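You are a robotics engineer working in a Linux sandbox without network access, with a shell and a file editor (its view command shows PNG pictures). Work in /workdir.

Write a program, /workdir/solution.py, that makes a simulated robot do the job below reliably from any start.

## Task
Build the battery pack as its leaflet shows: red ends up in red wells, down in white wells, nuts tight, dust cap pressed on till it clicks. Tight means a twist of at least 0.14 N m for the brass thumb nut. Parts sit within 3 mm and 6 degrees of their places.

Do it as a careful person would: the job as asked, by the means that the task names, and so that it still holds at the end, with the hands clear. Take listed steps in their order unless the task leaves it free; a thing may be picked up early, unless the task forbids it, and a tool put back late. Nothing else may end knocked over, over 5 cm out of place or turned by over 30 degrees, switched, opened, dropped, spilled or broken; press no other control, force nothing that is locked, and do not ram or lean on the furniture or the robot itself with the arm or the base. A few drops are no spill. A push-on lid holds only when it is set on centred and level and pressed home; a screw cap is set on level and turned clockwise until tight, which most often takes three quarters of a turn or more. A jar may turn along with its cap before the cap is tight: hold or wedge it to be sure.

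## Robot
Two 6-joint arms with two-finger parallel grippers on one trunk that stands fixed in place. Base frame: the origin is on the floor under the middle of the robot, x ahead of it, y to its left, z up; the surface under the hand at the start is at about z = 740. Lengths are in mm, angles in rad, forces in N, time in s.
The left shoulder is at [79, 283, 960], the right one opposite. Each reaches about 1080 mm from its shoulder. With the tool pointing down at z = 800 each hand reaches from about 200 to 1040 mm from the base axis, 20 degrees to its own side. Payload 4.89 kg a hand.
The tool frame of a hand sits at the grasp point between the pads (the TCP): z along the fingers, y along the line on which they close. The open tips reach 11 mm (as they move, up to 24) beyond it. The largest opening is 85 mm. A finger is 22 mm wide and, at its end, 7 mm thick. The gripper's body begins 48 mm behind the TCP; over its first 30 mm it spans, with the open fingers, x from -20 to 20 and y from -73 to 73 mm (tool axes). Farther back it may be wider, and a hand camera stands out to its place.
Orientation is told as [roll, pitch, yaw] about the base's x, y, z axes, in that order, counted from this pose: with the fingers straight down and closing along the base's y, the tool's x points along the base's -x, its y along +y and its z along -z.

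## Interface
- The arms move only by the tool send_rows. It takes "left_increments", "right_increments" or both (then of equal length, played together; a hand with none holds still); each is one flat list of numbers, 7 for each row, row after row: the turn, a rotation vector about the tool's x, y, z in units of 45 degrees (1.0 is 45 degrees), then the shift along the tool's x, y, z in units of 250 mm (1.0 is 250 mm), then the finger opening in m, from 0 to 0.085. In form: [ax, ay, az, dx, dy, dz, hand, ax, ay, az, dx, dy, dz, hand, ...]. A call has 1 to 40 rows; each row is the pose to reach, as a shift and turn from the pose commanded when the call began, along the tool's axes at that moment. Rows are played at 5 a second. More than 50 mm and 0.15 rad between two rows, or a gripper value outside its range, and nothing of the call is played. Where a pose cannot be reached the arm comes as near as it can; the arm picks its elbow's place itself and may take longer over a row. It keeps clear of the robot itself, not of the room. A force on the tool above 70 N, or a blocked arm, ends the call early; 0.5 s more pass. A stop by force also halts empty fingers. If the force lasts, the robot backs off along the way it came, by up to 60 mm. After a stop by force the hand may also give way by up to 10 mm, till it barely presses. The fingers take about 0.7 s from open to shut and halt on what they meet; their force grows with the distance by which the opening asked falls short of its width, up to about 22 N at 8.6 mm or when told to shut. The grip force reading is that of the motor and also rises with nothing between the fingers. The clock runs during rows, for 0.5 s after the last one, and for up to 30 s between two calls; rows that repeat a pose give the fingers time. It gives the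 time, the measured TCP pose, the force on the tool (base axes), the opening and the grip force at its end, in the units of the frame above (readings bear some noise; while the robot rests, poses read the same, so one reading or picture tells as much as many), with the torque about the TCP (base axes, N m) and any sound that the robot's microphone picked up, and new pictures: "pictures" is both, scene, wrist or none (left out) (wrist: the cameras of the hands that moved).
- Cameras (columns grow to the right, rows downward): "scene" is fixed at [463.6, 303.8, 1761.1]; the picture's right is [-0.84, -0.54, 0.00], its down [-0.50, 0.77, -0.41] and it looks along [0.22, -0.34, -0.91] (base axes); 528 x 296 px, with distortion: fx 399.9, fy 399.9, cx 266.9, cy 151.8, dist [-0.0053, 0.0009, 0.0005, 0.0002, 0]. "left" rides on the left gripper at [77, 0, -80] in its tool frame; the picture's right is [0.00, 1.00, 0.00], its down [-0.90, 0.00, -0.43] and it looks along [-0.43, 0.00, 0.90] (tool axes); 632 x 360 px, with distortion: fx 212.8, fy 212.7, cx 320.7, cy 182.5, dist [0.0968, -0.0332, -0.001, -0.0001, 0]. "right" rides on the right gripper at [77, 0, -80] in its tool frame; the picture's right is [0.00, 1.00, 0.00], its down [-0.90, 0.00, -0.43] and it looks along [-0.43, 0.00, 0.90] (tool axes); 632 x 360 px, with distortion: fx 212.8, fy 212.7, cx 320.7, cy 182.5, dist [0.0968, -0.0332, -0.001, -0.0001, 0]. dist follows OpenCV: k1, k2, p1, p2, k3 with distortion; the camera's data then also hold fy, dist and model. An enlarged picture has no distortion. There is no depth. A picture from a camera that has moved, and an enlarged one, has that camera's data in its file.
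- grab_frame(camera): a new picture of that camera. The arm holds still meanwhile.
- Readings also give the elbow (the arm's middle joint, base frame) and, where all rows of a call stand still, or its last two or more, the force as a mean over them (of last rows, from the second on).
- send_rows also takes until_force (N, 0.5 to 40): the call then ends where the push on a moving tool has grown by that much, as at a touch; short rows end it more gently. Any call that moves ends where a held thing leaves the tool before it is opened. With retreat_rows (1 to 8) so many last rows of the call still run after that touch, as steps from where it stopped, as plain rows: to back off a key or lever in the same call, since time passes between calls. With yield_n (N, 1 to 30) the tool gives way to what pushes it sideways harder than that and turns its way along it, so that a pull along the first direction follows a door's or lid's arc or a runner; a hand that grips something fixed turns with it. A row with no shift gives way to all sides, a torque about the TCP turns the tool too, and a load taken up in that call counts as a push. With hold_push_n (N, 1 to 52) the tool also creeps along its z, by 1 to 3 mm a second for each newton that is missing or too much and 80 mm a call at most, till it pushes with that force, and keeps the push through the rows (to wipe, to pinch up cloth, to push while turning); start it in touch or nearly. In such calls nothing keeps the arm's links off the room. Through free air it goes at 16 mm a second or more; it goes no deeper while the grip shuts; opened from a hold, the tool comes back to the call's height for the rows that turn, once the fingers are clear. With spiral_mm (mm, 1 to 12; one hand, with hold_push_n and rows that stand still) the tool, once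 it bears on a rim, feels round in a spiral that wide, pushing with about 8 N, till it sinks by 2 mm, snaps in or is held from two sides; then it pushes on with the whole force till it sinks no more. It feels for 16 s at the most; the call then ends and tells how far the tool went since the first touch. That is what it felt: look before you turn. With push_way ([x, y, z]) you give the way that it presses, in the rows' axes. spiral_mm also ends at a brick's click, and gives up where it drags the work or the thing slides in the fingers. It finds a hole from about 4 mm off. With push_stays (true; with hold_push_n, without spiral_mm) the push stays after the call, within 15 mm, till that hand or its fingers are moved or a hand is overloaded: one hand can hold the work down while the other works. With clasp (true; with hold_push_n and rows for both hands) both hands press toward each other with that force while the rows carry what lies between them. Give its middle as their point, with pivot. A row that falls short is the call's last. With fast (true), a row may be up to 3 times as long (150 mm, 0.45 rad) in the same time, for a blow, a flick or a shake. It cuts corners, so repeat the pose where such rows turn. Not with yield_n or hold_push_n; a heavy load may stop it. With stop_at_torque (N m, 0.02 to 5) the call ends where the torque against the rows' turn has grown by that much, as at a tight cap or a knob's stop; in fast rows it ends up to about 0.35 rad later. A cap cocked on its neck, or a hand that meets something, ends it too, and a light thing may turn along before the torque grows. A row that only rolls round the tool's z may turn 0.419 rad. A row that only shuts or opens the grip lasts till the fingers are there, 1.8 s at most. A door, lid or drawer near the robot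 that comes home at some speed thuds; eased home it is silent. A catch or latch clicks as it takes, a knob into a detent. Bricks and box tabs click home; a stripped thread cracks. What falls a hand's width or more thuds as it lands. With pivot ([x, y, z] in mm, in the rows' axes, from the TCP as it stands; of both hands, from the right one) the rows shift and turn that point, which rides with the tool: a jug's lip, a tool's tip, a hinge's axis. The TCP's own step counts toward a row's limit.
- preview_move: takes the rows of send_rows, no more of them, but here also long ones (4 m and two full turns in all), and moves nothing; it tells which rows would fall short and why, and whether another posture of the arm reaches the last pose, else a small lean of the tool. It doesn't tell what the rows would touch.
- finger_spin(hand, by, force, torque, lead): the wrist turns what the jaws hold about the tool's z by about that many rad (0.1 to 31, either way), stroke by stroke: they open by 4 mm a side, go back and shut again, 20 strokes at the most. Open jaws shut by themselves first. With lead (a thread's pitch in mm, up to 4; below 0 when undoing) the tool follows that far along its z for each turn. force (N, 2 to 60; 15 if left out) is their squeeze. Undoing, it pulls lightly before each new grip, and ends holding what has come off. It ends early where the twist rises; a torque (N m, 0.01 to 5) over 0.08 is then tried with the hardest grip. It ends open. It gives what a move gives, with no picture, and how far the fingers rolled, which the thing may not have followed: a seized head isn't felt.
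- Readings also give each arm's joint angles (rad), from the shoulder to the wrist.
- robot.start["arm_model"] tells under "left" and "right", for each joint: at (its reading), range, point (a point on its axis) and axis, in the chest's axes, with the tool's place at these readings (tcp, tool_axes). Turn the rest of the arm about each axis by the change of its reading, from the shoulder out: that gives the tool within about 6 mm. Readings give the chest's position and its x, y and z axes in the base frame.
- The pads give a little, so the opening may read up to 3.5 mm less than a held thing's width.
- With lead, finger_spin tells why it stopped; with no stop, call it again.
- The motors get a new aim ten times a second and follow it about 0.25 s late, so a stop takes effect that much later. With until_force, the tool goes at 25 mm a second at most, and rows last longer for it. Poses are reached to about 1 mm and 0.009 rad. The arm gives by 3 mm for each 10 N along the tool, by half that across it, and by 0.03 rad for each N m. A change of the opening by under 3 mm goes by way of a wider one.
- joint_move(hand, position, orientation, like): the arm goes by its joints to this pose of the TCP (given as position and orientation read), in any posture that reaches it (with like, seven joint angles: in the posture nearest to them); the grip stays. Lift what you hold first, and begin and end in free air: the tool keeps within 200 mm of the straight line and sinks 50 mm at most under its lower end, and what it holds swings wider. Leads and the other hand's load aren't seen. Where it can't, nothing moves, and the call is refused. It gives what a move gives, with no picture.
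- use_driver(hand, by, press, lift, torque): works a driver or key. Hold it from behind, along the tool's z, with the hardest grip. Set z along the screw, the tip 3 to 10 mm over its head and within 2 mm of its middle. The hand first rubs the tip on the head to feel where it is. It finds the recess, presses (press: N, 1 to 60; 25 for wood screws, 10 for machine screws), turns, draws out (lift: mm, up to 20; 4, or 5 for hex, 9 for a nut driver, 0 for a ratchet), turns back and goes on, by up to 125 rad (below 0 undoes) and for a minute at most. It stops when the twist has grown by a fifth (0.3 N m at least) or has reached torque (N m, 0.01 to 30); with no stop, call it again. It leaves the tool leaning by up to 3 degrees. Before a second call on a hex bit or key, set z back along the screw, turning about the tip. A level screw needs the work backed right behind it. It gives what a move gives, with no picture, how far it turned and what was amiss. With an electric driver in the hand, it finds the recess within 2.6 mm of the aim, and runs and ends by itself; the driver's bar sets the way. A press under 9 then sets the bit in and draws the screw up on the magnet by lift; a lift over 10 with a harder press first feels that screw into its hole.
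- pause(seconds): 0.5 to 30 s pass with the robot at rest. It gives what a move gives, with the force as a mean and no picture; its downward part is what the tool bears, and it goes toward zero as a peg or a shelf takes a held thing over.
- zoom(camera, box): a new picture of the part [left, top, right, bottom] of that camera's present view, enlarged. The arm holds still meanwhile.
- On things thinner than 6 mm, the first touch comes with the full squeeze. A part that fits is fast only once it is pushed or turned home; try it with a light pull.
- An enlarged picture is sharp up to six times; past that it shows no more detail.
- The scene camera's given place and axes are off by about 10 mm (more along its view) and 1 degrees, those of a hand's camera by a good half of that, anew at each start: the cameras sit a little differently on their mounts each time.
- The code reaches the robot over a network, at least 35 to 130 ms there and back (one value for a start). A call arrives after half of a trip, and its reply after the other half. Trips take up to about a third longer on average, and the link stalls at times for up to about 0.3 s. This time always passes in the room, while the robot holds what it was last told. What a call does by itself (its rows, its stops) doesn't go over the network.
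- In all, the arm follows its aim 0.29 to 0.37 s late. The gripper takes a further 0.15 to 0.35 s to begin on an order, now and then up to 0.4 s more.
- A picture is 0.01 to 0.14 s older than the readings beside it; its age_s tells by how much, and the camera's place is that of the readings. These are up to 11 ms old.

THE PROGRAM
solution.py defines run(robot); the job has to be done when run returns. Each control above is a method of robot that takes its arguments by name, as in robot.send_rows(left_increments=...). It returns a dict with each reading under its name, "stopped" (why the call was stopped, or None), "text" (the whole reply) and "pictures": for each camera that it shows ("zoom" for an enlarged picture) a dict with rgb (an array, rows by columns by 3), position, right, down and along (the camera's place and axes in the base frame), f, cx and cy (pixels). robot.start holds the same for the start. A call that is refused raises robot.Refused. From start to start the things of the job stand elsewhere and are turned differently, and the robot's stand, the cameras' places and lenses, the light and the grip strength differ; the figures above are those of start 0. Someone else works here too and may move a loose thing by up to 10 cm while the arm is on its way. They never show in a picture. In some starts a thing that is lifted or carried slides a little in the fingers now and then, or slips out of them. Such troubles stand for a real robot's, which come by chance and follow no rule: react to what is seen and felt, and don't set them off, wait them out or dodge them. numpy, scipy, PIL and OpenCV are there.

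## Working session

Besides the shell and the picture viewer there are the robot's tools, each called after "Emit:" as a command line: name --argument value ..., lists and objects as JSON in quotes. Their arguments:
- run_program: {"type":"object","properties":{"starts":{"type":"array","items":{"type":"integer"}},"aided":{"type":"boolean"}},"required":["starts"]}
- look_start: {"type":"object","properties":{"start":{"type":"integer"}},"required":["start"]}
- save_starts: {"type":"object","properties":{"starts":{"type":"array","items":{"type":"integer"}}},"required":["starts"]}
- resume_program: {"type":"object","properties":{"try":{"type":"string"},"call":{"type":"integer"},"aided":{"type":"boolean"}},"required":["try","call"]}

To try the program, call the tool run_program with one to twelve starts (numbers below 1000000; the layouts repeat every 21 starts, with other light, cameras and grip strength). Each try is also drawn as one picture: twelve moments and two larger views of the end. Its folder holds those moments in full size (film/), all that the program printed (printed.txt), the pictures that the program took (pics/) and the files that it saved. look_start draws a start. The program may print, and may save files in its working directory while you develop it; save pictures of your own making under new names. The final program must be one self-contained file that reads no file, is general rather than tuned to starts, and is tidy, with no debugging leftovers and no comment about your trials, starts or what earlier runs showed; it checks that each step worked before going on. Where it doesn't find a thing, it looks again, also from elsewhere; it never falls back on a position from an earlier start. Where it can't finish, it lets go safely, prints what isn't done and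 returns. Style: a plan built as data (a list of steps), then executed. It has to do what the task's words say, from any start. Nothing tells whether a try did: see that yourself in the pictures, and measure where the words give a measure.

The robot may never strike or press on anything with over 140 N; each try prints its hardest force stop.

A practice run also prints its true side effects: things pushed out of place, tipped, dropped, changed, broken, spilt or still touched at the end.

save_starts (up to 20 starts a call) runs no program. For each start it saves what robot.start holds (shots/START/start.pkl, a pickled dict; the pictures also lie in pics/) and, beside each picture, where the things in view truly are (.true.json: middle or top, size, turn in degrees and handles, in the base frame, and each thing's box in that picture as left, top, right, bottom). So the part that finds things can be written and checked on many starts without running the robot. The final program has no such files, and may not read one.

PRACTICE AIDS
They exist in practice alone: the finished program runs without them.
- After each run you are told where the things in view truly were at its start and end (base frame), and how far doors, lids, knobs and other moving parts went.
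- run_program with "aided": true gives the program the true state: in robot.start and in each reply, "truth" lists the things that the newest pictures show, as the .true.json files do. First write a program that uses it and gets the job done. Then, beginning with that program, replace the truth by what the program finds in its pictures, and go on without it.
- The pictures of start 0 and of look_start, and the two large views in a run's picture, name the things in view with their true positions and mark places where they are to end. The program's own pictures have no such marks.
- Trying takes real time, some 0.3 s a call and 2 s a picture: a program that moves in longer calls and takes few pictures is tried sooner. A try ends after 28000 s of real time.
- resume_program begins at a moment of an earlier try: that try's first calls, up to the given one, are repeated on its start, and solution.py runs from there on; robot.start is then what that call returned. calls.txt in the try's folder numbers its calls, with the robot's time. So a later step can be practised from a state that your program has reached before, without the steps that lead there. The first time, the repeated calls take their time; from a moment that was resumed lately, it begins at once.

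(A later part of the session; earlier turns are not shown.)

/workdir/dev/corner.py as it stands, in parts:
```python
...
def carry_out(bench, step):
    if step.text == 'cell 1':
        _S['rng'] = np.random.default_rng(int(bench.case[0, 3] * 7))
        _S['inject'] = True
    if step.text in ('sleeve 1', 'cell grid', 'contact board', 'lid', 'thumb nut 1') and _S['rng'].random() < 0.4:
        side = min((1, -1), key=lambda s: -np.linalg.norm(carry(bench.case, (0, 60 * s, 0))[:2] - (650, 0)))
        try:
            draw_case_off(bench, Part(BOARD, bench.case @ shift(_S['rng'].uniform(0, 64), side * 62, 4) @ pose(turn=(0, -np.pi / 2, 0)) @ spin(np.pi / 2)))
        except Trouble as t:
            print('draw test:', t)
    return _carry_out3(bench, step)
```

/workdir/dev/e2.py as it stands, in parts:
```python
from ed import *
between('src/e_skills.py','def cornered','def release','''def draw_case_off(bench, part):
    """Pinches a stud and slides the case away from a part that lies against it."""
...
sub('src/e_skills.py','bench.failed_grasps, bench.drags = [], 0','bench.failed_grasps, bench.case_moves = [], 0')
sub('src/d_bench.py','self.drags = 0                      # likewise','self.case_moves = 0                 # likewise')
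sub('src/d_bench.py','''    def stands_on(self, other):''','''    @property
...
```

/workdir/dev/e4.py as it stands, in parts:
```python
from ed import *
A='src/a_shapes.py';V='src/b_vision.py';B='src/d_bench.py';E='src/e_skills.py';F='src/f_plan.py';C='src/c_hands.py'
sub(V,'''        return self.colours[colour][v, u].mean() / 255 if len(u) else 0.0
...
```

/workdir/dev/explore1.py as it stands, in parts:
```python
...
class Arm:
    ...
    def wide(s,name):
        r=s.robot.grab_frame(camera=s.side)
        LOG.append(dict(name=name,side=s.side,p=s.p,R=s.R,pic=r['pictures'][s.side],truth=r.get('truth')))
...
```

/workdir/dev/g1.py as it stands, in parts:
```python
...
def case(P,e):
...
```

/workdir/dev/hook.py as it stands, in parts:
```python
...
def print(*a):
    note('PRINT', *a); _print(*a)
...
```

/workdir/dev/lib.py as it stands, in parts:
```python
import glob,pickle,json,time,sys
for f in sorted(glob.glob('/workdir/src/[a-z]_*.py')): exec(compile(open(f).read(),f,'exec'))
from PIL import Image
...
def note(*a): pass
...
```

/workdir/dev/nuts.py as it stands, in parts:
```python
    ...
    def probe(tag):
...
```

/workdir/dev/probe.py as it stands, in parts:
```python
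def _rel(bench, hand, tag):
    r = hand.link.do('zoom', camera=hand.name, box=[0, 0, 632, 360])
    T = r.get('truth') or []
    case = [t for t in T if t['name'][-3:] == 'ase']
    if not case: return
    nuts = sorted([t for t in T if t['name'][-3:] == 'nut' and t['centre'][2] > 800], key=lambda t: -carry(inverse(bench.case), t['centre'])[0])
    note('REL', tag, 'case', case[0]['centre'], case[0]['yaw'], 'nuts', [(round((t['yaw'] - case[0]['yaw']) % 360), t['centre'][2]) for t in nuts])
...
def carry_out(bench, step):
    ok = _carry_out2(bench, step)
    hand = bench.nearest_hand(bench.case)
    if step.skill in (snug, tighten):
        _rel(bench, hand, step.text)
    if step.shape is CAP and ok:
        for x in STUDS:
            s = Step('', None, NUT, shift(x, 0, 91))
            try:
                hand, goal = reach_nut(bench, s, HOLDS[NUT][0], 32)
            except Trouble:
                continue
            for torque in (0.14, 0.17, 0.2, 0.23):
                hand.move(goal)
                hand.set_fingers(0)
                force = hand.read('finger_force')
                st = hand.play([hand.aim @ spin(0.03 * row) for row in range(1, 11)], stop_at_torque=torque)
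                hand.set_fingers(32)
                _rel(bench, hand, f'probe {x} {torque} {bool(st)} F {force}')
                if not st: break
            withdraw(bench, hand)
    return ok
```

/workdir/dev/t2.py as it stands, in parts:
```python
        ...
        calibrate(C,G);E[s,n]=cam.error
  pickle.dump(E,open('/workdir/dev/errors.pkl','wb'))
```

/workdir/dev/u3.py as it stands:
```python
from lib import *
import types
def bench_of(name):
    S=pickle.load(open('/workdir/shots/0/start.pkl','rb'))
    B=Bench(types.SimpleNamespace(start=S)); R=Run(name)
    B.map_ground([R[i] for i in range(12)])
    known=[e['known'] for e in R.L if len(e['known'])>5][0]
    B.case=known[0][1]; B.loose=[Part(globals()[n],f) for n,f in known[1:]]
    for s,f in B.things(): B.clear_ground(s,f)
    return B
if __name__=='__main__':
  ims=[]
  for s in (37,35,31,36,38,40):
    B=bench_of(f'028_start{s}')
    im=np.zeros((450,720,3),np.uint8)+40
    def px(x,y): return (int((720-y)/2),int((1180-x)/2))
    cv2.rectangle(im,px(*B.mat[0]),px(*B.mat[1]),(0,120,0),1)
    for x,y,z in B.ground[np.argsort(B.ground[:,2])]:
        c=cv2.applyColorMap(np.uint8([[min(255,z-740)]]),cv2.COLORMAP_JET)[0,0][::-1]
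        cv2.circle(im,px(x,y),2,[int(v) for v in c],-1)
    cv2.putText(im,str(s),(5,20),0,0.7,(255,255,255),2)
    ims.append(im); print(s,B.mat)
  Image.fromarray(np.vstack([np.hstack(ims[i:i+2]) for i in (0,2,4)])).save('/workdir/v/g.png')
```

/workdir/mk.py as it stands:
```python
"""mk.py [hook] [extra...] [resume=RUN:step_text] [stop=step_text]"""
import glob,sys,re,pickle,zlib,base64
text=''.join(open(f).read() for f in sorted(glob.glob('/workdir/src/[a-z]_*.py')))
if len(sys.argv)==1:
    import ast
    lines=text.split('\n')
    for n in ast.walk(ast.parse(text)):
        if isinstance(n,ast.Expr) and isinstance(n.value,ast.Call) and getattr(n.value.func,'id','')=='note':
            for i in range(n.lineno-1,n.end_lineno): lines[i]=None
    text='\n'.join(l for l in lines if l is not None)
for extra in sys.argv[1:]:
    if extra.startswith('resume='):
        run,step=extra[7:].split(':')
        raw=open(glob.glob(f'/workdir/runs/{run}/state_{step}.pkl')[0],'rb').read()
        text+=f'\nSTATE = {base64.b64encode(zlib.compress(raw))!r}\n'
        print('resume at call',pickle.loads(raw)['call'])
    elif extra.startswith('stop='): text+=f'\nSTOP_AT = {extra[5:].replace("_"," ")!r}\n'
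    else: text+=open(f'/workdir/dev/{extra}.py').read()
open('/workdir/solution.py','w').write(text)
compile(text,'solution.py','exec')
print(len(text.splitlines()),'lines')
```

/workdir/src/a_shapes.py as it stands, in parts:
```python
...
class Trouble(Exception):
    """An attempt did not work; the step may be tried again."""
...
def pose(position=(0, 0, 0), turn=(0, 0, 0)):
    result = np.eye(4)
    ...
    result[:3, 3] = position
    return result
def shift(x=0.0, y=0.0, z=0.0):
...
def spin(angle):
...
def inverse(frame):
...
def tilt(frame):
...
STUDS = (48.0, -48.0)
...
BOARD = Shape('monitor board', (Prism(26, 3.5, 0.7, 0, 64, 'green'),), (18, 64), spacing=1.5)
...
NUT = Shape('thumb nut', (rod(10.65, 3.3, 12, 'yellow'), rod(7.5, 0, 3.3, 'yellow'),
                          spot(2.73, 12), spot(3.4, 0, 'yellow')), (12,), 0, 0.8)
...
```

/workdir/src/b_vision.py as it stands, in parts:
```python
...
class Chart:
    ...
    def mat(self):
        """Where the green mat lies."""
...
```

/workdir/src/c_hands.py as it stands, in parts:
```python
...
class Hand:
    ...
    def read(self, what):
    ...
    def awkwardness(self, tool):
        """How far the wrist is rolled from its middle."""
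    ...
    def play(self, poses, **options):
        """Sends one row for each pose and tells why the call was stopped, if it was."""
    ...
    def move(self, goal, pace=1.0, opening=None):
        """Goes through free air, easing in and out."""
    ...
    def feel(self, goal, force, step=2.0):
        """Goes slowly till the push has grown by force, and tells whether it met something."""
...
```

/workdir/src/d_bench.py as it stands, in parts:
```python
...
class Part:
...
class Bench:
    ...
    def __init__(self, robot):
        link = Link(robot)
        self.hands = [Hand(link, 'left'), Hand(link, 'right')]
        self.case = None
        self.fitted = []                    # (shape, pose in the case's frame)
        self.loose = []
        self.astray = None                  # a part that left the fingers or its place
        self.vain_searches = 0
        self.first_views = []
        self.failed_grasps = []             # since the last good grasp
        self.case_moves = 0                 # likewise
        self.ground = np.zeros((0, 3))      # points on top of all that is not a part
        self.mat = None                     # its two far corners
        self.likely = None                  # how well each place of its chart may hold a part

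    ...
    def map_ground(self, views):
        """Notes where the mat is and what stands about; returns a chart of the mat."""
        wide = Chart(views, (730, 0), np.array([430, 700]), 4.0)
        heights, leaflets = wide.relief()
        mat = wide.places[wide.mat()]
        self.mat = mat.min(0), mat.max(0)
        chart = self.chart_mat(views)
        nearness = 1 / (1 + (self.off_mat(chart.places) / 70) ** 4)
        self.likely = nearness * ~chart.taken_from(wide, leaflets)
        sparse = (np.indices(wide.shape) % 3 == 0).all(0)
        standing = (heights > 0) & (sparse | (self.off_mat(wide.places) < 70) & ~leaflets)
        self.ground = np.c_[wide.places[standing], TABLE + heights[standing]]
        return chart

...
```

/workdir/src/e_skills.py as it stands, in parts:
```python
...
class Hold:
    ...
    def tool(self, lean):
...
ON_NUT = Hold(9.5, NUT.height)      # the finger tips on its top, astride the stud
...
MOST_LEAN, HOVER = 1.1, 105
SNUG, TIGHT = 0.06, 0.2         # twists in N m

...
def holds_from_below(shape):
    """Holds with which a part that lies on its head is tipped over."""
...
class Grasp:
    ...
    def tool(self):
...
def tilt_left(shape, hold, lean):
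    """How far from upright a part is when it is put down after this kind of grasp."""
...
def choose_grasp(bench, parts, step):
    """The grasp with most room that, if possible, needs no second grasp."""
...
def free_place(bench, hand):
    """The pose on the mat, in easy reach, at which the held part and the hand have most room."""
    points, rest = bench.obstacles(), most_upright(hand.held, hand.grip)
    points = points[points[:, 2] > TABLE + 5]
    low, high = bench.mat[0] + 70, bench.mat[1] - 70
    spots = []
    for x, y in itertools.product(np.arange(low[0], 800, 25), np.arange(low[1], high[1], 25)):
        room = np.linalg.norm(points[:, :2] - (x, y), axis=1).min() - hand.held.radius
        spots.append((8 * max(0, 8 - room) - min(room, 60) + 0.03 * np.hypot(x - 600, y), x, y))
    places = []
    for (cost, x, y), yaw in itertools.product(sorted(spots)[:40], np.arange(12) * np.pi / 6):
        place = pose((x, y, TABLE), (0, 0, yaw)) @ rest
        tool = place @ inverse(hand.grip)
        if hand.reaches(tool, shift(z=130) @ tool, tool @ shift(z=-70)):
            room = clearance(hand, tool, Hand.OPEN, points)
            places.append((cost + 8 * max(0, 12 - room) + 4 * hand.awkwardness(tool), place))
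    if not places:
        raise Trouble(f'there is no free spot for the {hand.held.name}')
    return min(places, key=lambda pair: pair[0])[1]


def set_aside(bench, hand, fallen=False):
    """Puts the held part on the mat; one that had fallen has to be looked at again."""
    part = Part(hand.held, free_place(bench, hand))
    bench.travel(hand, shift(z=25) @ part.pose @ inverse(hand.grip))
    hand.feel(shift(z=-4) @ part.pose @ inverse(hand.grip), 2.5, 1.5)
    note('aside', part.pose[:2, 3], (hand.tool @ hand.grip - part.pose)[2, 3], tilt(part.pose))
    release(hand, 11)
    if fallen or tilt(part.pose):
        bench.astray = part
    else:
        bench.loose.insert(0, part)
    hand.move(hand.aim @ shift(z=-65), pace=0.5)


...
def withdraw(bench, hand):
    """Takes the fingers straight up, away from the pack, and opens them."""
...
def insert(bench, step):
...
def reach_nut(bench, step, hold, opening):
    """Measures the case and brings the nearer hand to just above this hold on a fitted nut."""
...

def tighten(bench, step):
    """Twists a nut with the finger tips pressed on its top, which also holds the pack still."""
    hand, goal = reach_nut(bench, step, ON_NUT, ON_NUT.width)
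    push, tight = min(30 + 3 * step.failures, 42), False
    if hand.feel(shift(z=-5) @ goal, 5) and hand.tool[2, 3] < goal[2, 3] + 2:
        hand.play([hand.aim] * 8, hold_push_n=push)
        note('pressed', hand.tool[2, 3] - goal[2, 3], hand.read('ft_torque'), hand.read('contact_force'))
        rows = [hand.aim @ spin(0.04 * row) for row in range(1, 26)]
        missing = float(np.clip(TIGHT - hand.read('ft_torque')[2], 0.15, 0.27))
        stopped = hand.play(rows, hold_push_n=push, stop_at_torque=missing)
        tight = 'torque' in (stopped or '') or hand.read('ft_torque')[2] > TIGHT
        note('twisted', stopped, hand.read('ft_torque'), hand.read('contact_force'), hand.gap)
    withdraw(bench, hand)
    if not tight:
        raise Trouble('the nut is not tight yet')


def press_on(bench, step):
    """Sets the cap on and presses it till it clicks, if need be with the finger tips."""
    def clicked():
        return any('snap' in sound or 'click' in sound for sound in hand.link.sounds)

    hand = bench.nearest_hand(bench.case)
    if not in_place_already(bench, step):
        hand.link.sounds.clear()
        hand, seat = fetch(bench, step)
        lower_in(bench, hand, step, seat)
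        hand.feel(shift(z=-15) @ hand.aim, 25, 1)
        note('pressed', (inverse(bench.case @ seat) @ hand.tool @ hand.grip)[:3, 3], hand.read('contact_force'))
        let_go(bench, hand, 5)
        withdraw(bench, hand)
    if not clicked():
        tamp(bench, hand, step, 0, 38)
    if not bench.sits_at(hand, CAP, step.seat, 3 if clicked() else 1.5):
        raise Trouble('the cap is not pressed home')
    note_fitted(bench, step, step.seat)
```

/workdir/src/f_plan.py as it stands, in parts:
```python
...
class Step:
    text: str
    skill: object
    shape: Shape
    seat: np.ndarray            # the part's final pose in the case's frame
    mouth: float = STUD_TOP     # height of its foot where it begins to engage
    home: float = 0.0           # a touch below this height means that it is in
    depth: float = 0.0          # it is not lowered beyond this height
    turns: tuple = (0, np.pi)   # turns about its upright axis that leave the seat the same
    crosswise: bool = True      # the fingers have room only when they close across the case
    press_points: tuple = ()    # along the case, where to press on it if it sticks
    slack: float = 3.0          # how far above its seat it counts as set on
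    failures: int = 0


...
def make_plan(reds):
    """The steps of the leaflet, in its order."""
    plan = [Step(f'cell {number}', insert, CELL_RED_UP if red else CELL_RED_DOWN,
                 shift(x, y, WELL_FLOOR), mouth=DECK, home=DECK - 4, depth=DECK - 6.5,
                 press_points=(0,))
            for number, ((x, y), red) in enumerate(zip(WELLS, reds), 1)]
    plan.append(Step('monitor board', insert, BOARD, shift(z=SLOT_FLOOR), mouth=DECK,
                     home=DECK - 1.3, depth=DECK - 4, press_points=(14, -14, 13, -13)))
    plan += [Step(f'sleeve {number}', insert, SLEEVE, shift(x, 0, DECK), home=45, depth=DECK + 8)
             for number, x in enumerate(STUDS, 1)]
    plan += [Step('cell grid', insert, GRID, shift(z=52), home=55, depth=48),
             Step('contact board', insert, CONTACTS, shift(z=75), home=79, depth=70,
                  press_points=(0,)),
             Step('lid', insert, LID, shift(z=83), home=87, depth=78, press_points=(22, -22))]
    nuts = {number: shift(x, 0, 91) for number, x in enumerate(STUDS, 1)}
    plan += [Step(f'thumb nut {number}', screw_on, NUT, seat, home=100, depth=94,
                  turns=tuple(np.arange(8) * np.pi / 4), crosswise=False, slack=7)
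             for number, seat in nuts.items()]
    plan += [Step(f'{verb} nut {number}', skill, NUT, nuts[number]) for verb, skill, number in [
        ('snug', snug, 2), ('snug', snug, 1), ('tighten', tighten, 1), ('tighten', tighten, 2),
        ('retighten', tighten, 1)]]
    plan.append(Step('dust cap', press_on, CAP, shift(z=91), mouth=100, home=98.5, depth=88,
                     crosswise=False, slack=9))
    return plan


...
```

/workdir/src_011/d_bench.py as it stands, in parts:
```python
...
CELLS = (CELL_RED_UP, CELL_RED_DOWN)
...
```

View /workdir/v/g.png

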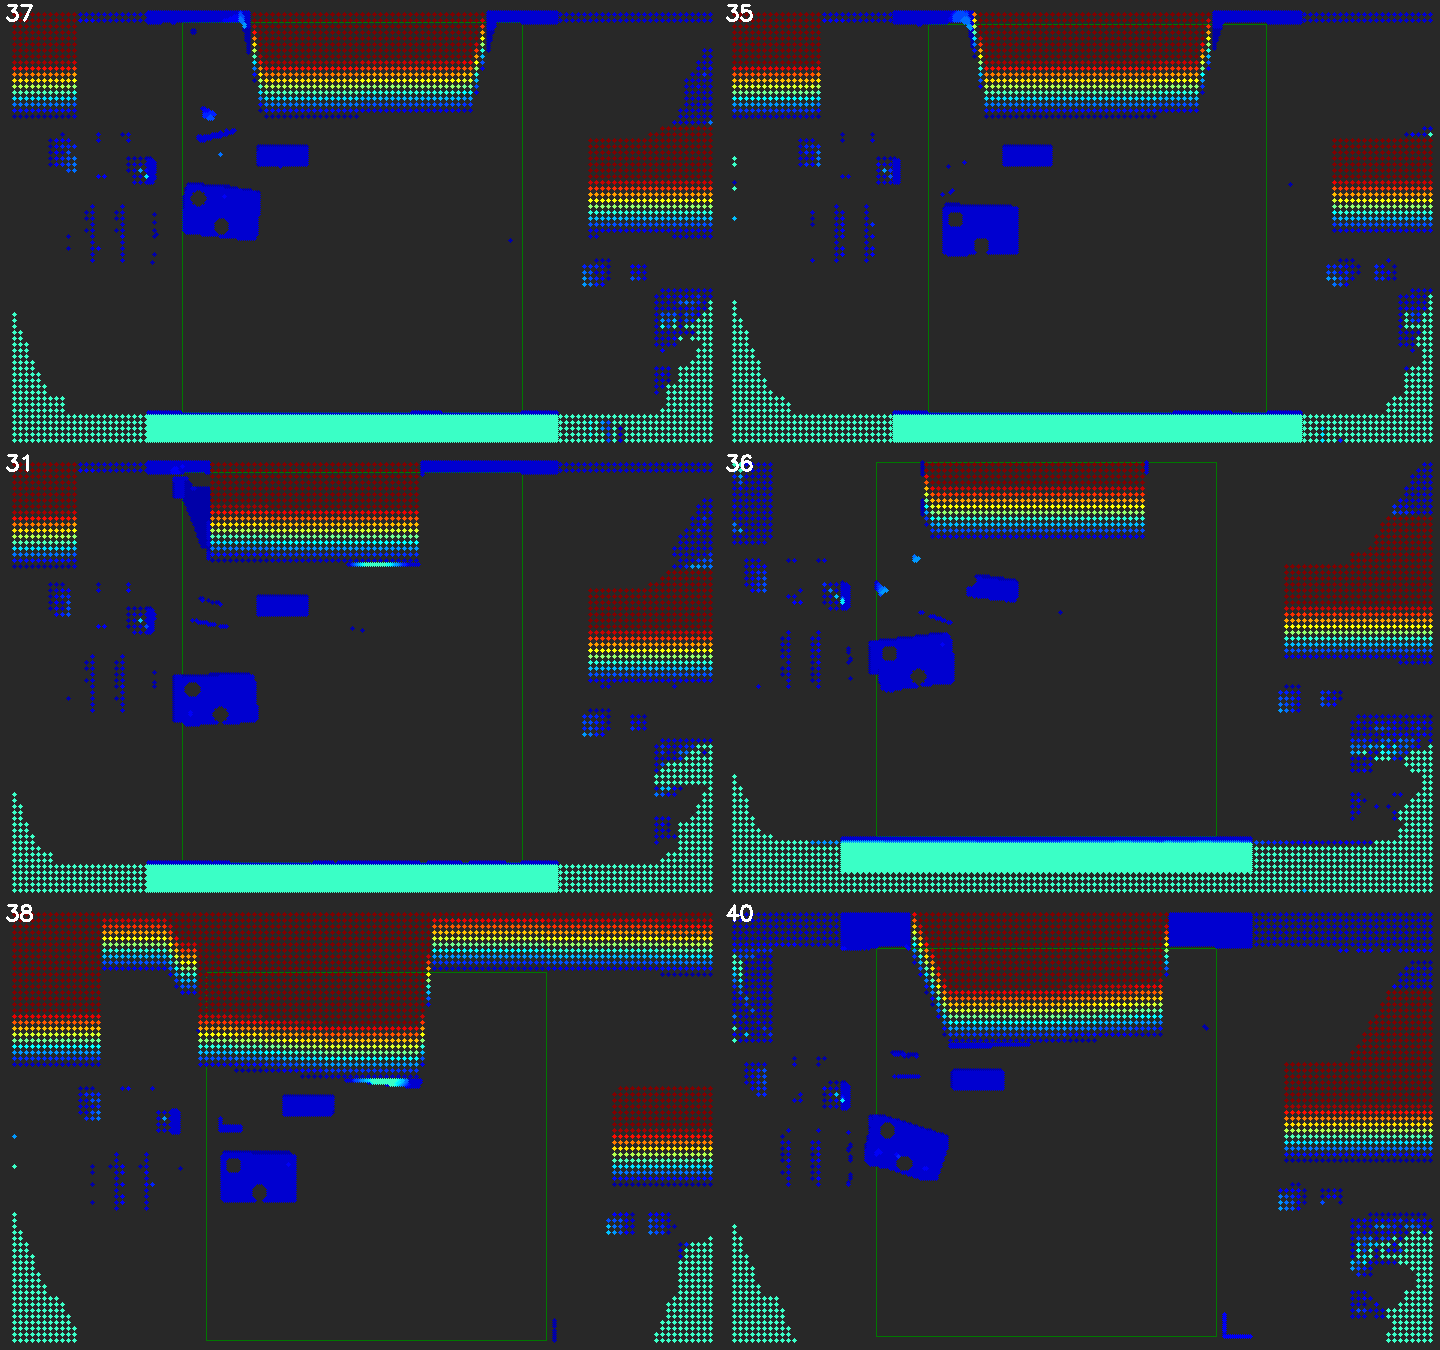

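```bash
cd /workdir && cp -r src src_028 && cat dev/ed.py && cat > /tmp/e1.py <<'E'
import sys; sys.path.insert(0,'/workdir/dev')
import re
def sub(f,a,b):
    p='/workdir/src/'+f; t=open(p).read(); assert t.count(a)==1,(f,a,t.count(a)); open(p,'w').write(t.replace(a,b))
sub('d_bench.py','''        self.ground = np.c_[wide.places[standing]''','''        standing &= wide.places[..., 0] > self.mat[0][0] + 12       # here the table ends
        self.ground = np.c_[wide.places[standing]''')
sub('d_bench.py','''        self.case_moves = 0                 # likewise
''','''        self.case_moves = 0                 # likewise
        self.tipped = []                    # parts as they were let go aslant
''')
sub('e_skills.py','''            places.append((cost + 8 * max(0, 12 - room) + 4 * hand.awkwardness(tool), place))
''','''            tried = sum(place[:2, 2] @ old.pose[:2, 2] > 0.3
                        for old in bench.tipped if old.shape is hand.held)
            effort = 8 * max(0, 12 - room) + 4 * hand.awkwardness(tool) + 5 * tried
            places.append((cost + effort, place))
''')
sub('e_skills.py','''    if fallen or tilt(part.pose):
        bench.astray = part
''','''    if fallen or tilt(part.pose):
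        bench.astray = part
        bench.tipped.append(part)
''')
t=open('/workdir/src/e_skills.py').read()
a=t.index('def tighten(');b=t.index('def press_on(')
t=t[:a]+'''def bears_twist(hand, goal, twist, push):
    """Makes one stroke with the finger tips pressed on a nut; tells whether it was that tight."""
    start = goal @ spin(-0.8)
    hand.move(shift(z=10) @ start)
    if not hand.feel(shift(z=-5) @ start, 5) or hand.tool[2, 3] > goal[2, 3] + 2:
        return False
    rows = [hand.aim @ spin(0.05 * max(0, row - 7)) for row in range(40)]
    stopped = hand.play(rows, hold_push_n=push, stop_at_torque=twist)
    tight = 'torque' in (stopped or '') or hand.read('ft_torque')[2] > TIGHT
    note('twisted', twist, stopped, hand.read('ft_torque'), hand.read('contact_force'), hand.gap)
    hand.move(shift(z=25) @ hand.aim, pace=0.4)
    return tight


def tighten(bench, step):
    """Twists a nut from above, so that the push also keeps the pack from turning along."""
    hand, goal = reach_nut(bench, step, ON_NUT, ON_NUT.width)
    push = min(40 + 3 * step.failures, 49)
    tight = any(bears_twist(hand, goal, step.twist, push) for _ in range(2))
    withdraw(bench, hand)
    if not tight:
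        raise Trouble('the nut is not tight yet')


'''+t[b:]
open('/workdir/src/e_skills.py','w').write(t)
sub('e_skills.py','SNUG, TIGHT = 0.06, 0.2         # twists in N m','SNUG, TIGHT = 0.06, 0.22        # twists in N m')
sub('f_plan.py','''    plan += [Step(f'{verb} nut {number}', skill, NUT, nuts[number]) for verb, skill, number in [
        ('snug', snug, 2), ('snug', snug, 1), ('tighten', tighten, 1), ('tighten', tighten, 2),
        ('retighten', tighten, 1)]]
''','''    plan += [Step(f'snug nut {number}', snug, NUT, nuts[number]) for number in (2, 1)]
    plan += [Step(f'nut {number} to {twist} N m', tighten, NUT, nuts[number], twist=twist)
             for number, twist in [(1, 0.18), (2, 0.24), (1, 0.28), (2, 0.28)]]
''')
sub('f_plan.py','''    failures: int = 0
''','''    twist: float = 0.0          # in N m, to which a nut is tightened
    failures: int = 0
''')
E
python3 /tmp/e1.py && cd dev && cat > u4.py <<'E'
from u3 import *
B=bench_of('028_start37'); B.loose=[p for p in B.loose if p.shape not in CELLS and p.shape is not BOARD]
step=[s for s in make_plan([1]*6) if s.shape is BOARD][0]
rest=list(B.loose)
for place in ((473,-80),(690,42)):
    out=[]
    for h in range(0,360,30):
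        mid=pose((*place,743.5),(0,0,np.radians(h)))@pose(turn=(0,np.pi/2,0))@spin(np.pi/2)
        p=Part(BOARD,mid@shift(z=-32),True,True); B.loose=rest+[p]
        g=choose_grasp(B,[p],step)
        out.append(f'{h}:{g.hand.name[0]}{g.cost:.0f}/{g.lean}/{tilt_left(g.shape,g.hold,g.lean):.1f}')
    print(place,' '.join(out))
B.loose=rest
hand=B.hands[1]; hand.held=BOARD; hand.grip=inverse(holds_from_below(BOARD)[1].tool(1.0))
for k in range(6):
    pl=free_place(B,hand); print(pl[:3,3],pl[:3,2]); B.tipped.append(Part(BOARD,pl))
E
time python3 u4.py
```

```text
def sub(path, old, new, count=1):
    path='/workdir/'+path
    s=open(path).read()
    assert old in s, (path, old[:60])
    open(path,'w').write(s.replace(old,new,count))
def between(path, a, b, new):
    path='/workdir/'+path
    s=open(path).read()
    i=s.index(a); j=s.index(b,i) if b else len(s)
    open(path,'w').write(s[:i]+new+s[j:])
(473, -80) 0:r59/0.8/0.0 30:r59/0.8/0.0 60:r58/-1.0/0.0 90:r58/-1.0/0.0 120:r58/-1.0/0.0 150:r57/-1.0/0.0 180:r56/-1.0/0.0 210:r56/-1.0/0.0 240:r57/-1.0/0.0 270:r57/-1.0/0.0 300:r58/-1.0/0.0 330:r58/-1.0/0.0
(690, 42) 0:r92/-1.0/0.0 30:l102/1.0/1.0 60:l101/1.0/1.0 90:l101/1.0/1.0 120:l101/1.0/1.0 150:l63/-1.0/0.0 180:l58/-1.0/0.0 210:r56/-1.0/0.0 240:r60/-1.0/0.0 270:r57/-1.0/0.0 300:r58/-1.0/0.0 330:r62/-1.0/0.0
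[499.92195968 -65.18865014 743.02123278] [-0.74756124 -0.43160468  0.50484611]
[512.18865014 -30.07804032 743.02123278] [ 0.43160468 -0.74756124  0.50484611]
[489.81134986  -2.92195968 743.02123278] [-0.43160468  0.74756124  0.50484611]
[499.92195968 -65.18865014 743.02123278] [-0.74756124 -0.43160468  0.50484611]
[512.18865014 -30.07804032 743.02123278] [ 0.43160468 -0.74756124  0.50484611]
[489.81134986  -2.92195968 743.02123278] [-0.43160468  0.74756124  0.50484611]
real	0m5.383s
user	0m5.465s
sys	0m0.070s
```

```bash
cd /workdir && python3 - <<'E'
import sys; sys.path.insert(0,'dev')
from ed import *
sub('dev/probe.py','(0.14, 0.17, 0.2, 0.23)','(0.15, 0.2, 0.25)')
sub('dev/probe.py','''            withdraw(bench, hand)
    return ok''','''            withdraw(bench, hand)
        for x in STUDS:
            hand, goal = reach_nut(bench, Step('', None, NUT, shift(x, 0, 91)), ON_NUT, ON_NUT.width)
            bears_twist(hand, goal, 0.6, 40 if x > 0 else 50)
            withdraw(bench, hand)
            _rel(bench, hand, f'strip {x}')
    return ok''')
sub('dev/corner.py',"_S['inject'] = True","_S['inject'] = abs(bench.case[0, 3] - 766) < 3 and abs(bench.case[1, 3] - 113) < 3")
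sub('dev/corner.py',"random() < 0.4","random() < 0")
E
python3 mk.py hook tell probe corner
```

```text
2419 lines
```

Emit:
run_program --starts '[37,101,102,103,104,105,106,107,108]' --aided true

```text
start 37: the program ran to its end; ended at 1891 s after 844 calls; force stops 0; side effects: none; picture: runs/029_start37/film.png
truly, at the start (base frame, mm): pack case middle [766.0, 113.0, 793.0], turned 170.0 degrees; purple cell middle [856.0, 272.0, 775.0], turned -152.0 degrees; purple cell middle [728.0, 280.0, 780.0], turned -46.0 degrees; purple cell middle [733.0, 25.0, 775.0], turned 91.0 degrees; purple cell middle [785.0, 326.0, 780.0], turned 54.0 degrees; purple cell middle [813.0, 7.0, 775.0], turned -176.0 degrees; purple cell middle [625.0, -87.0, 775.0], turned -93.0 degrees; green monitor board middle [928.0, 290.0, 777.0], turned -75.0 degrees; white sleeve middle [675.0, 369.0, 756.0], turned 63.0 degrees; white sleeve middle [623.0, -49.0, 756.0], turned -29.0 degrees; orange cell grid middle [591.0, 83.0, 744.0], turned -92.0 degrees; blue contact board middle [811.0, -123.0, 744.0], turned 104.0 degrees; grey pack lid middle [898.0, -115.0, 748.0], turned -90.0 degrees; brass thumb nut middle [684.0, -295.0, 746.0], turned -139.0 degrees; brass thumb nut middle [676.0, -121.0, 746.0], turned -150.0 degrees; red dust cap middle [691.0, -68.0, 747.0], turned -40.0 degrees
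truly, at the end (base frame, mm): pack case middle [766.0, 114.0, 793.0], turned 162.0 degrees; purple cell middle [761.0, 97.0, 780.0], turned -167.0 degrees; purple cell middle [737.0, 104.0, 780.0], turned -76.0 degrees; purple cell middle [795.0, 123.0, 780.0], turned 83.0 degrees; purple cell middle [785.0, 89.0, 780.0], turned 37.0 degrees; purple cell middle [748.0, 139.0, 780.0], turned 178.0 degrees; purple cell middle [772.0, 131.0, 780.0], turned 81.0 degrees; green monitor board middle [766.0, 114.0, 777.0], turned 162.0 degrees; white sleeve middle [812.0, 98.0, 776.0], turned 81.0 degrees; white sleeve middle [721.0, 128.0, 776.0], turned -1.0 degrees; orange cell grid middle [767.0, 113.0, 796.0], turned -18.0 degrees; blue contact board middle [766.0, 114.0, 819.0], turned 162.0 degrees; grey pack lid middle [767.0, 114.0, 831.0], turned -18.0 degrees; brass thumb nut middle [812.0, 99.0, 837.0], turned 122.0 degrees; brass thumb nut middle [721.0, 129.0, 837.0], turned -111.0 degrees; red dust cap middle [767.0, 114.0, 838.0], turned -18.0 degrees
monitor board: injected
The battery pack is built.

start 101: the program ran to its end; ended at 1411 s after 630 calls; force stops 0; side effects: none; picture: runs/029_start101/film.png
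truly, at the start (base frame, mm): pack case middle [475.0, 156.0, 793.0], turned 13.0 degrees; purple cell middle [583.0, 81.0, 775.0], turned -166.0 degrees; purple cell middle [596.0, 203.0, 780.0], turned -41.0 degrees; purple cell middle [656.0, -15.0, 775.0], turned -11.0 degrees; purple cell middle [649.0, 254.0, 780.0], turned 59.0 degrees; purple cell middle [586.0, 4.0, 775.0], turned -155.0 degrees; purple cell middle [490.0, 60.0, 775.0], turned -90.0 degrees; green monitor board middle [739.0, 246.0, 777.0], turned -85.0 degrees; white sleeve middle [619.0, -42.0, 756.0], turned 68.0 degrees; white sleeve middle [550.0, 259.0, 756.0], turned 164.0 degrees; orange cell grid middle [675.0, -356.0, 744.0], turned -20.0 degrees; blue contact board middle [684.0, -132.0, 744.0], turned -87.0 degrees; grey pack lid middle [484.0, -237.0, 748.0], turned 157.0 degrees; brass thumb nut middle [697.0, 37.0, 746.0], turned 164.0 degrees; brass thumb nut middle [616.0, -214.0, 746.0], turned -158.0 degrees; red dust cap middle [425.0, -74.0, 747.0], turned 113.0 degrees
truly, at the end (base frame, mm): pack case middle [479.0, 158.0, 793.0], turned 7.0 degrees; purple cell middle [456.0, 137.0, 780.0], turned -138.0 degrees; purple cell middle [452.0, 172.0, 780.0], turned -21.0 degrees; purple cell middle [506.0, 143.0, 780.0], turned 25.0 degrees; purple cell middle [501.0, 178.0, 780.0], turned 61.0 degrees; purple cell middle [477.0, 175.0, 780.0], turned 176.0 degrees; purple cell middle [481.0, 140.0, 780.0], turned 63.0 degrees; green monitor board middle [479.0, 158.0, 777.0], turned 7.0 degrees; white sleeve middle [526.0, 163.0, 776.0], turned 108.0 degrees; white sleeve middle [431.0, 152.0, 776.0], turned 176.0 degrees; orange cell grid middle [479.0,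 158.0, 796.0], turned 7.0 degrees; blue contact board middle [479.0, 158.0, 819.0], turned -173.0 degrees; grey pack lid middle [478.0, 158.0, 831.0], turned -173.0 degrees; brass thumb nut middle [526.0, 164.0, 837.0], turned 133.0 degrees; brass thumb nut middle [431.0, 152.0, 837.0], turned -170.0 degrees; red dust cap middle [478.0, 158.0, 838.0], turned 7.0 degrees
The battery pack is built.

start 102: the program ran to its end; ended at 1988 s after 851 calls; force stops 0; side effects: none; picture: runs/029_start102/film.png
truly, at the start (base frame, mm): pack case middle [583.0, 93.0, 793.0], turned -166.0 degrees; purple cell middle [422.0, 389.0, 775.0], turned -8.0 degrees; purple cell middle [615.0, 290.0, 780.0], turned -34.0 degrees; purple cell middle [784.0, 82.0, 775.0], turned 27.0 degrees; purple cell middle [661.0, 347.0, 780.0], turned 66.0 degrees; purple cell middle [495.0, 183.0, 775.0], turned 38.0 degrees; purple cell middle [525.0, -8.0, 775.0], turned -179.0 degrees; green monitor board middle [752.0, 327.0, 777.0], turned -80.0 degrees; white sleeve middle [559.0, 294.0, 756.0], turned 142.0 degrees; white sleeve middle [847.0, 327.0, 756.0], turned -173.0 degrees; orange cell grid middle [453.0, 15.0, 744.0], turned -84.0 degrees; blue contact board middle [889.0, -211.0, 744.0], turned -163.0 degrees; grey pack lid middle [789.0, -27.0, 748.0], turned 100.0 degrees; brass thumb nut middle [705.0, 114.0, 746.0], turned 126.0 degrees; brass thumb nut middle [700.0, -68.0, 746.0], turned 164.0 degrees; red dust cap middle [589.0, -32.0, 747.0], turned -15.0 degrees
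truly, at the end (base frame, mm): pack case middle [589.0, 95.0, 793.0], turned -172.0 degrees; purple cell middle [567.0, 74.0, 780.0], turned 120.0 degrees; purple cell middle [586.0, 113.0, 780.0], turned -28.0 degrees; purple cell middle [611.0, 116.0, 780.0], turned 40.0 degrees; purple cell middle [616.0, 81.0, 780.0], turned 21.0 degrees; purple cell middle [591.0, 77.0, 780.0], turned 65.0 degrees; purple cell middle [562.0, 109.0, 780.0], turned 154.0 degrees; green monitor board middle [589.0, 95.0, 777.0], turned 8.0 degrees; white sleeve middle [636.0, 101.0, 776.0], turned 154.0 degrees; white sleeve middle [541.0, 89.0, 776.0], turned -95.0 degrees; orange cell grid middle [589.0, 95.0, 796.0], turned 8.0 degrees; blue contact board middle [589.0, 95.0, 819.0], turned -172.0 degrees; grey pack lid middle [589.0, 95.0, 831.0], turned -172.0 degrees; brass thumb nut middle [541.0, 89.0, 837.0], turned 141.0 degrees; brass thumb nut middle [636.0, 102.0, 837.0], turned 19.0 degrees; red dust cap middle [589.0, 95.0, 838.0], turned 8.0 degrees
cell 2: the cell slipped out of the fingers
cell 5: the cell slipped out of the fingers
monitor board: the monitor board has slid in the fingers
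sleeve 1: the sleeve slipped out of the fingers
The battery pack is built.

start 103: the program ran to its end; ended at 1489 s after 650 calls; force stops 0; side effects: none; picture: runs/029_start103/film.png
truly, at the start (base frame, mm): pack case middle [588.0, 144.0, 793.0], turned -28.0 degrees; purple cell middle [693.0, 226.0, 775.0], turned -161.0 degrees; purple cell middle [655.0, 353.0, 780.0], turned -58.0 degrees; purple cell middle [590.0, -3.0, 775.0], turned 128.0 degrees; purple cell middle [721.0, 386.0, 780.0], turned 42.0 degrees; purple cell middle [481.0, 317.0, 775.0], turned -37.0 degrees; purple cell middle [693.0, 34.0, 775.0], turned 127.0 degrees; green monitor board middle [845.0, 339.0, 777.0], turned -94.0 degrees; white sleeve middle [783.0, -104.0, 764.0], turned -31.0 degrees; white sleeve middle [766.0, -64.0, 764.0], turned 156.0 degrees; orange cell grid middle [672.0, -97.0, 744.0], turned 74.0 degrees; blue contact board middle [796.0, -89.0, 744.0], turned -71.0 degrees; grey pack lid middle [803.0, 54.0, 748.0], turned -46.0 degrees; brass thumb nut middle [758.0, -310.0, 746.0], turned 90.0 degrees; brass thumb nut middle [682.0, -263.0, 746.0], turned 120.0 degrees; red dust cap middle [912.0, -241.0, 747.0], turned 54.0 degrees
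truly, at the end (base frame, mm): pack case middle [594.0, 148.0, 793.0], turned -34.0 degrees; purple cell middle [625.0, 149.0, 780.0], turned 133.0 degrees; purple cell middle [583.0, 177.0, 780.0], turned -134.0 degrees; purple cell middle [563.0, 147.0, 780.0], turned 125.0 degrees; purple cell middle [584.0, 133.0, 780.0], turned -2.0 degrees; purple cell middle [604.0, 163.0, 780.0], turned -66.0 degrees; purple cell middle [605.0, 119.0, 780.0], turned 69.0 degrees; green monitor board middle [594.0, 148.0, 777.0], turned 146.0 degrees; white sleeve middle [555.0, 175.0, 776.0], turned -47.0 degrees; white sleeve middle [634.0, 121.0, 776.0], turned 112.0 degrees; orange cell grid middle [595.0, 148.0, 796.0], turned -34.0 degrees; blue contact board middle [594.0, 148.0, 819.0], turned -34.0 degrees; grey pack lid middle [594.0, 148.0, 831.0], turned -34.0 degrees; brass thumb nut middle [554.0, 175.0, 837.0], turned 22.0 degrees; brass thumb nut middle [634.0, 121.0, 837.0], turned 133.0 degrees; red dust cap middle [594.0, 148.0, 838.0], turned 147.0 degrees
The battery pack is built.

start 104: the program ran to its end; ended at 1390 s after 631 calls; force stops 0; side effects: none; picture: runs/029_start104/film.png
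truly, at the start (base frame, mm): pack case middle [666.0, -154.0, 793.0], turned -92.0 degrees; purple cell middle [682.0, 5.0, 775.0], turned 23.0 degrees; purple cell middle [655.0, 186.0, 780.0], turned -65.0 degrees; purple cell middle [678.0, -327.0, 775.0], turned -165.0 degrees; purple cell middle [724.0, 212.0, 780.0], turned 35.0 degrees; purple cell middle [821.0, 247.0, 775.0], turned -49.0 degrees; purple cell middle [706.0, -259.0, 775.0], turned -33.0 degrees; green monitor board middle [816.0, 173.0, 777.0], turned -89.0 degrees; white sleeve middle [722.0, -49.0, 756.0], turned -172.0 degrees; white sleeve middle [512.0, -43.0, 756.0], turned 25.0 degrees; orange cell grid middle [508.0, -136.0, 744.0], turned -140.0 degrees; blue contact board middle [793.0, -408.0, 744.0], turned 106.0 degrees; grey pack lid middle [790.0, -92.0, 748.0], turned -105.0 degrees; brass thumb nut middle [837.0, -187.0, 746.0], turned -42.0 degrees; brass thumb nut middle [720.0, -312.0, 746.0], turned -21.0 degrees; red dust cap middle [817.0, -268.0, 747.0], turned 14.0 degrees
truly, at the end (base frame, mm): pack case middle [669.0, -150.0, 793.0], turned -98.0 degrees; purple cell middle [654.0, -123.0, 780.0], turned 70.0 degrees; purple cell middle [651.0, -148.0, 780.0], turned -152.0 degrees; purple cell middle [687.0, -152.0, 780.0], turned -54.0 degrees; purple cell middle [690.0, -128.0, 780.0], turned -64.0 degrees; purple cell middle [683.0, -177.0, 780.0], turned 142.0 degrees; purple cell middle [648.0, -172.0, 780.0], turned 69.0 degrees; green monitor board middle [669.0, -150.0, 777.0], turned -98.0 degrees; white sleeve middle [662.0, -198.0, 776.0], turned -109.0 degrees; white sleeve middle [675.0, -103.0, 776.0], turned 72.0 degrees; orange cell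 grid middle [669.0, -150.0, 796.0], turned -98.0 degrees; blue contact board middle [669.0, -150.0, 819.0], turned -98.0 degrees; grey pack lid middle [669.0, -150.0, 831.0], turned -98.0 degrees; brass thumb nut middle [662.0, -198.0, 837.0], turned -97.0 degrees; brass thumb nut middle [675.0, -102.0, 837.0], turned -56.0 degrees; red dust cap middle [669.0, -150.0, 838.0], turned 82.0 degrees
The battery pack is built.

start 105: the program ran to its end; ended at 1537 s after 674 calls; force stops 0; side effects: none; picture: runs/029_start105/film.png
truly, at the start (base frame, mm): pack case middle [592.0, -43.0, 793.0], turned -91.0 degrees; purple cell middle [705.0, 77.0, 775.0], turned 111.0 degrees; purple cell middle [647.0, 202.0, 780.0], turned -40.0 degrees; purple cell middle [921.0, 244.0, 775.0], turned -111.0 degrees; purple cell middle [699.0, 254.0, 780.0], turned 60.0 degrees; purple cell middle [804.0, -11.0, 775.0], turned 31.0 degrees; purple cell middle [699.0, -34.0, 775.0], turned 39.0 degrees; green monitor board middle [857.0, 269.0, 777.0], turned -85.0 degrees; white sleeve middle [761.0, 32.0, 756.0], turned 12.0 degrees; white sleeve middle [800.0, 97.0, 756.0], turned -84.0 degrees; orange cell grid middle [718.0, -152.0, 744.0], turned -103.0 degrees; blue contact board middle [744.0, -332.0, 744.0], turned 40.0 degrees; grey pack lid middle [590.0, -225.0, 748.0], turned 33.0 degrees; brass thumb nut middle [854.0, -117.0, 746.0], turned 68.0 degrees; brass thumb nut middle [615.0, -323.0, 746.0], turned 56.0 degrees; red dust cap middle [681.0, 34.0, 747.0], turned 137.0 degrees
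truly, at the end (base frame, mm): pack case middle [601.0, -38.0, 793.0], turned -103.0 degrees; purple cell middle [590.0, -10.0, 780.0], turned 20.0 degrees; purple cell middle [624.0, -18.0, 780.0], turned -128.0 degrees; purple cell middle [578.0, -59.0, 780.0], turned 148.0 degrees; purple cell middle [584.0, -34.0, 780.0], turned -48.0 degrees; purple cell middle [614.0, -67.0, 780.0], turned -113.0 degrees; purple cell middle [619.0, -42.0, 780.0], turned -32.0 degrees; green monitor board middle [601.0, -38.0, 777.0], turned -103.0 degrees; white sleeve middle [591.0, -85.0, 776.0], turned -72.0 degrees; white sleeve middle [612.0, 8.0, 776.0], turned -159.0 degrees; orange cell grid middle [602.0, -38.0, 796.0], turned -103.0 degrees; blue contact board middle [601.0, -39.0, 819.0], turned 77.0 degrees; grey pack lid middle [602.0, -38.0, 831.0], turned 77.0 degrees; brass thumb nut middle [612.0, 8.0, 837.0], turned 50.0 degrees; brass thumb nut middle [591.0, -85.0, 837.0], turned 51.0 degrees; red dust cap middle [602.0, -38.0, 838.0], turned -103.0 degrees
The battery pack is built.

start 106: the program ran to its end; ended at 1814 s after 830 calls; force stops 0; side effects: none; picture: runs/029_start106/film.png
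truly, at the start (base frame, mm): pack case middle [807.0, -30.0, 793.0], turned 14.0 degrees; purple cell middle [731.0, 71.0, 775.0], turned 57.0 degrees; purple cell middle [686.0, 211.0, 780.0], turned -41.0 degrees; purple cell middle [617.0, 248.0, 775.0], turned 127.0 degrees; purple cell middle [739.0, 262.0, 780.0], turned 59.0 degrees; purple cell middle [804.0, 59.0, 775.0], turned 38.0 degrees; purple cell middle [631.0, 98.0, 775.0], turned 0.0 degrees; green monitor board middle [851.0, 251.0, 777.0], turned -101.0 degrees; white sleeve middle [791.0, 291.0, 756.0], turned -146.0 degrees; white sleeve middle [678.0, 91.0, 756.0], turned 20.0 degrees; orange cell grid middle [658.0, -210.0, 744.0], turned -22.0 degrees; blue contact board middle [626.0, -18.0, 744.0], turned 176.0 degrees; grey pack lid middle [822.0, -145.0, 748.0], turned -159.0 degrees; brass thumb nut middle [624.0, -316.0, 746.0], turned -166.0 degrees; brass thumb nut middle [778.0, -391.0, 746.0], turned 64.0 degrees; red dust cap middle [824.0, -328.0, 747.0], turned -62.0 degrees
truly, at the end (base frame, mm): pack case middle [810.0, -26.0, 793.0], turned 3.0 degrees; purple cell middle [811.0, -44.0, 780.0], turned -73.0 degrees; purple cell middle [784.0, -9.0, 780.0], turned -33.0 degrees; purple cell middle [787.0, -45.0, 780.0], turned 125.0 degrees; purple cell middle [834.0, -6.0, 780.0], turned 60.0 degrees; purple cell middle [836.0, -42.0, 780.0], turned -32.0 degrees; green monitor board middle [810.0, -26.0, 777.0], turned -177.0 degrees; white sleeve middle [763.0, -28.0, 776.0], turned 126.0 degrees; white sleeve middle [858.0, -23.0, 776.0], turned -9.0 degrees; orange cell grid middle [810.0, -25.0, 796.0], turned 3.0 degrees; blue contact board middle [811.0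, -26.0, 819.0], turned -177.0 degrees; grey pack lid middle [810.0, -26.0, 831.0], turned -177.0 degrees; brass thumb nut middle [858.0, -23.0, 837.0], turned -76.0 degrees; brass thumb nut middle [762.0, -28.0, 837.0], turned 23.0 degrees; red dust cap middle [810.0, -26.0, 838.0], turned 3.0 degrees; red stick gimbal middle [633.0, -515.0, 762.0], turned -90.0 degrees
sleeve 2: the sleeve slipped out of the fingers
lid: the lid slipped out of the fingers
thumb nut 2: the thumb nut slipped out of the fingers
The battery pack is built.

start 107: the program ran to its end; ended at 1435 s after 637 calls; force stops 0; side effects: none; picture: runs/029_start107/film.png
truly, at the start (base frame, mm): pack case middle [637.0, -16.0, 793.0], turned -170.0 degrees; purple cell middle [823.0, -39.0, 775.0], turned -93.0 degrees; purple cell middle [701.0, 212.0, 780.0], turned -13.0 degrees; purple cell middle [963.0, 249.0, 775.0], turned 121.0 degrees; purple cell middle [723.0, 282.0, 780.0], turned 87.0 degrees; purple cell middle [749.0, 61.0, 775.0], turned -92.0 degrees; purple cell middle [846.0, 313.0, 775.0], turned -142.0 degrees; green monitor board middle [842.0, 236.0, 777.0], turned -84.0 degrees; white sleeve middle [802.0, 3.0, 756.0], turned -20.0 degrees; white sleeve middle [626.0, 50.0, 756.0], turned 89.0 degrees; orange cell grid middle [649.0, -166.0, 744.0], turned -89.0 degrees; blue contact board middle [807.0, -195.0, 744.0], turned -110.0 degrees; grey pack lid middle [901.0, -161.0, 748.0], turned -93.0 degrees; brass thumb nut middle [933.0, -306.0, 746.0], turned 169.0 degrees; brass thumb nut middle [584.0, -157.0, 746.0], turned -178.0 degrees; red dust cap middle [672.0, -364.0, 747.0], turned -94.0 degrees
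truly, at the end (base frame, mm): pack case middle [639.0, -8.0, 793.0], turned -178.0 degrees; purple cell middle [614.0, 9.0, 780.0], turned -102.0 degrees; purple cell middle [665.0, -24.0, 780.0], turned -9.0 degrees; purple cell middle [615.0, -26.0, 780.0], turned -98.0 degrees; purple cell middle [639.0, 10.0, 780.0], turned 86.0 degrees; purple cell middle [663.0, 12.0, 780.0], turned -77.0 degrees; purple cell middle [640.0, -26.0, 780.0], turned -166.0 degrees; green monitor board middle [640.0, -7.0, 777.0], turned 2.0 degrees; white sleeve middle [687.0, -6.0, 776.0], turned -8.0 degrees; white sleeve middle [592.0, -10.0, 776.0], turned 171.0 degrees; orange cell grid middle [639.0, -8.0, 796.0], turned -178.0 degrees; blue contact board middle [640.0, -7.0, 819.0], turned -177.0 degrees; grey pack lid middle [639.0, -7.0, 831.0], turned -177.0 degrees; brass thumb nut middle [591.0, -10.0, 837.0], turned -176.0 degrees; brass thumb nut middle [687.0, -5.0, 837.0], turned 33.0 degrees; red dust cap middle [639.0, -8.0, 838.0], turned 3.0 degrees
The battery pack is built.

start 108: the program ran to its end; ended at 1794 s after 807 calls; force stops 1, the hardest at 70 N; side effects: none; picture: runs/029_start108/film.png
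truly, at the start (base frame, mm): pack case middle [655.0, 44.0, 793.0], turned -87.0 degrees; purple cell middle [636.0, -62.0, 775.0], turned 105.0 degrees; purple cell middle [596.0, 239.0, 780.0], turned -39.0 degrees; purple cell middle [482.0, 293.0, 775.0], turned -97.0 degrees; purple cell middle [647.0, 292.0, 780.0], turned 61.0 degrees; purple cell middle [565.0, 21.0, 775.0], turned 90.0 degrees; purple cell middle [763.0, 59.0, 775.0], turned -66.0 degrees; green monitor board middle [720.0, 316.0, 777.0], turned -92.0 degrees; white sleeve middle [769.0, 234.0, 756.0], turned 38.0 degrees; white sleeve middle [423.0, 221.0, 756.0], turned -110.0 degrees; orange cell grid middle [537.0, -92.0, 744.0], turned -93.0 degrees; blue contact board middle [737.0, -90.0, 744.0], turned -171.0 degrees; grey pack lid middle [909.0, -261.0, 748.0], turned 95.0 degrees; brass thumb nut middle [786.0, -288.0, 746.0], turned -161.0 degrees; brass thumb nut middle [591.0, -242.0, 746.0], turned 88.0 degrees; red dust cap middle [579.0, -320.0, 747.0], turned 132.0 degrees
truly, at the end (base frame, mm): pack case middle [659.0, 43.0, 793.0], turned -96.0 degrees; purple cell middle [674.0, 16.0, 780.0], turned -176.0 degrees; purple cell middle [679.0, 66.0, 780.0], turned -128.0 degrees; purple cell middle [639.0, 20.0, 780.0], turned 165.0 degrees; purple cell middle [641.0, 45.0, 780.0], turned -39.0 degrees; purple cell middle [644.0, 70.0, 780.0], turned 143.0 degrees; purple cell middle [677.0, 42.0, 780.0], turned -152.0 degrees; green monitor board middle [659.0, 43.0, 777.0], turned 84.0 degrees; white sleeve middle [654.0, -5.0, 776.0], turned 27.0 degrees; white sleeve middle [664.0, 90.0, 776.0], turned 165.0 degrees; orange cell grid middle [659.0, 43.0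, 796.0], turned -96.0 degrees; blue contact board middle [659.0, 43.0, 819.0], turned -96.0 degrees; grey pack lid middle [659.0, 43.0, 831.0], turned 84.0 degrees; brass thumb nut middle [654.0, -5.0, 837.0], turned -121.0 degrees; brass thumb nut middle [664.0, 91.0, 837.0], turned -26.0 degrees; red dust cap middle [659.0, 43.0, 838.0], turned -95.0 degrees
sleeve 2: the sleeve slipped out of the fingers
thumb nut 1: the thumb nut slipped out of the fingers
The battery pack is built.
```

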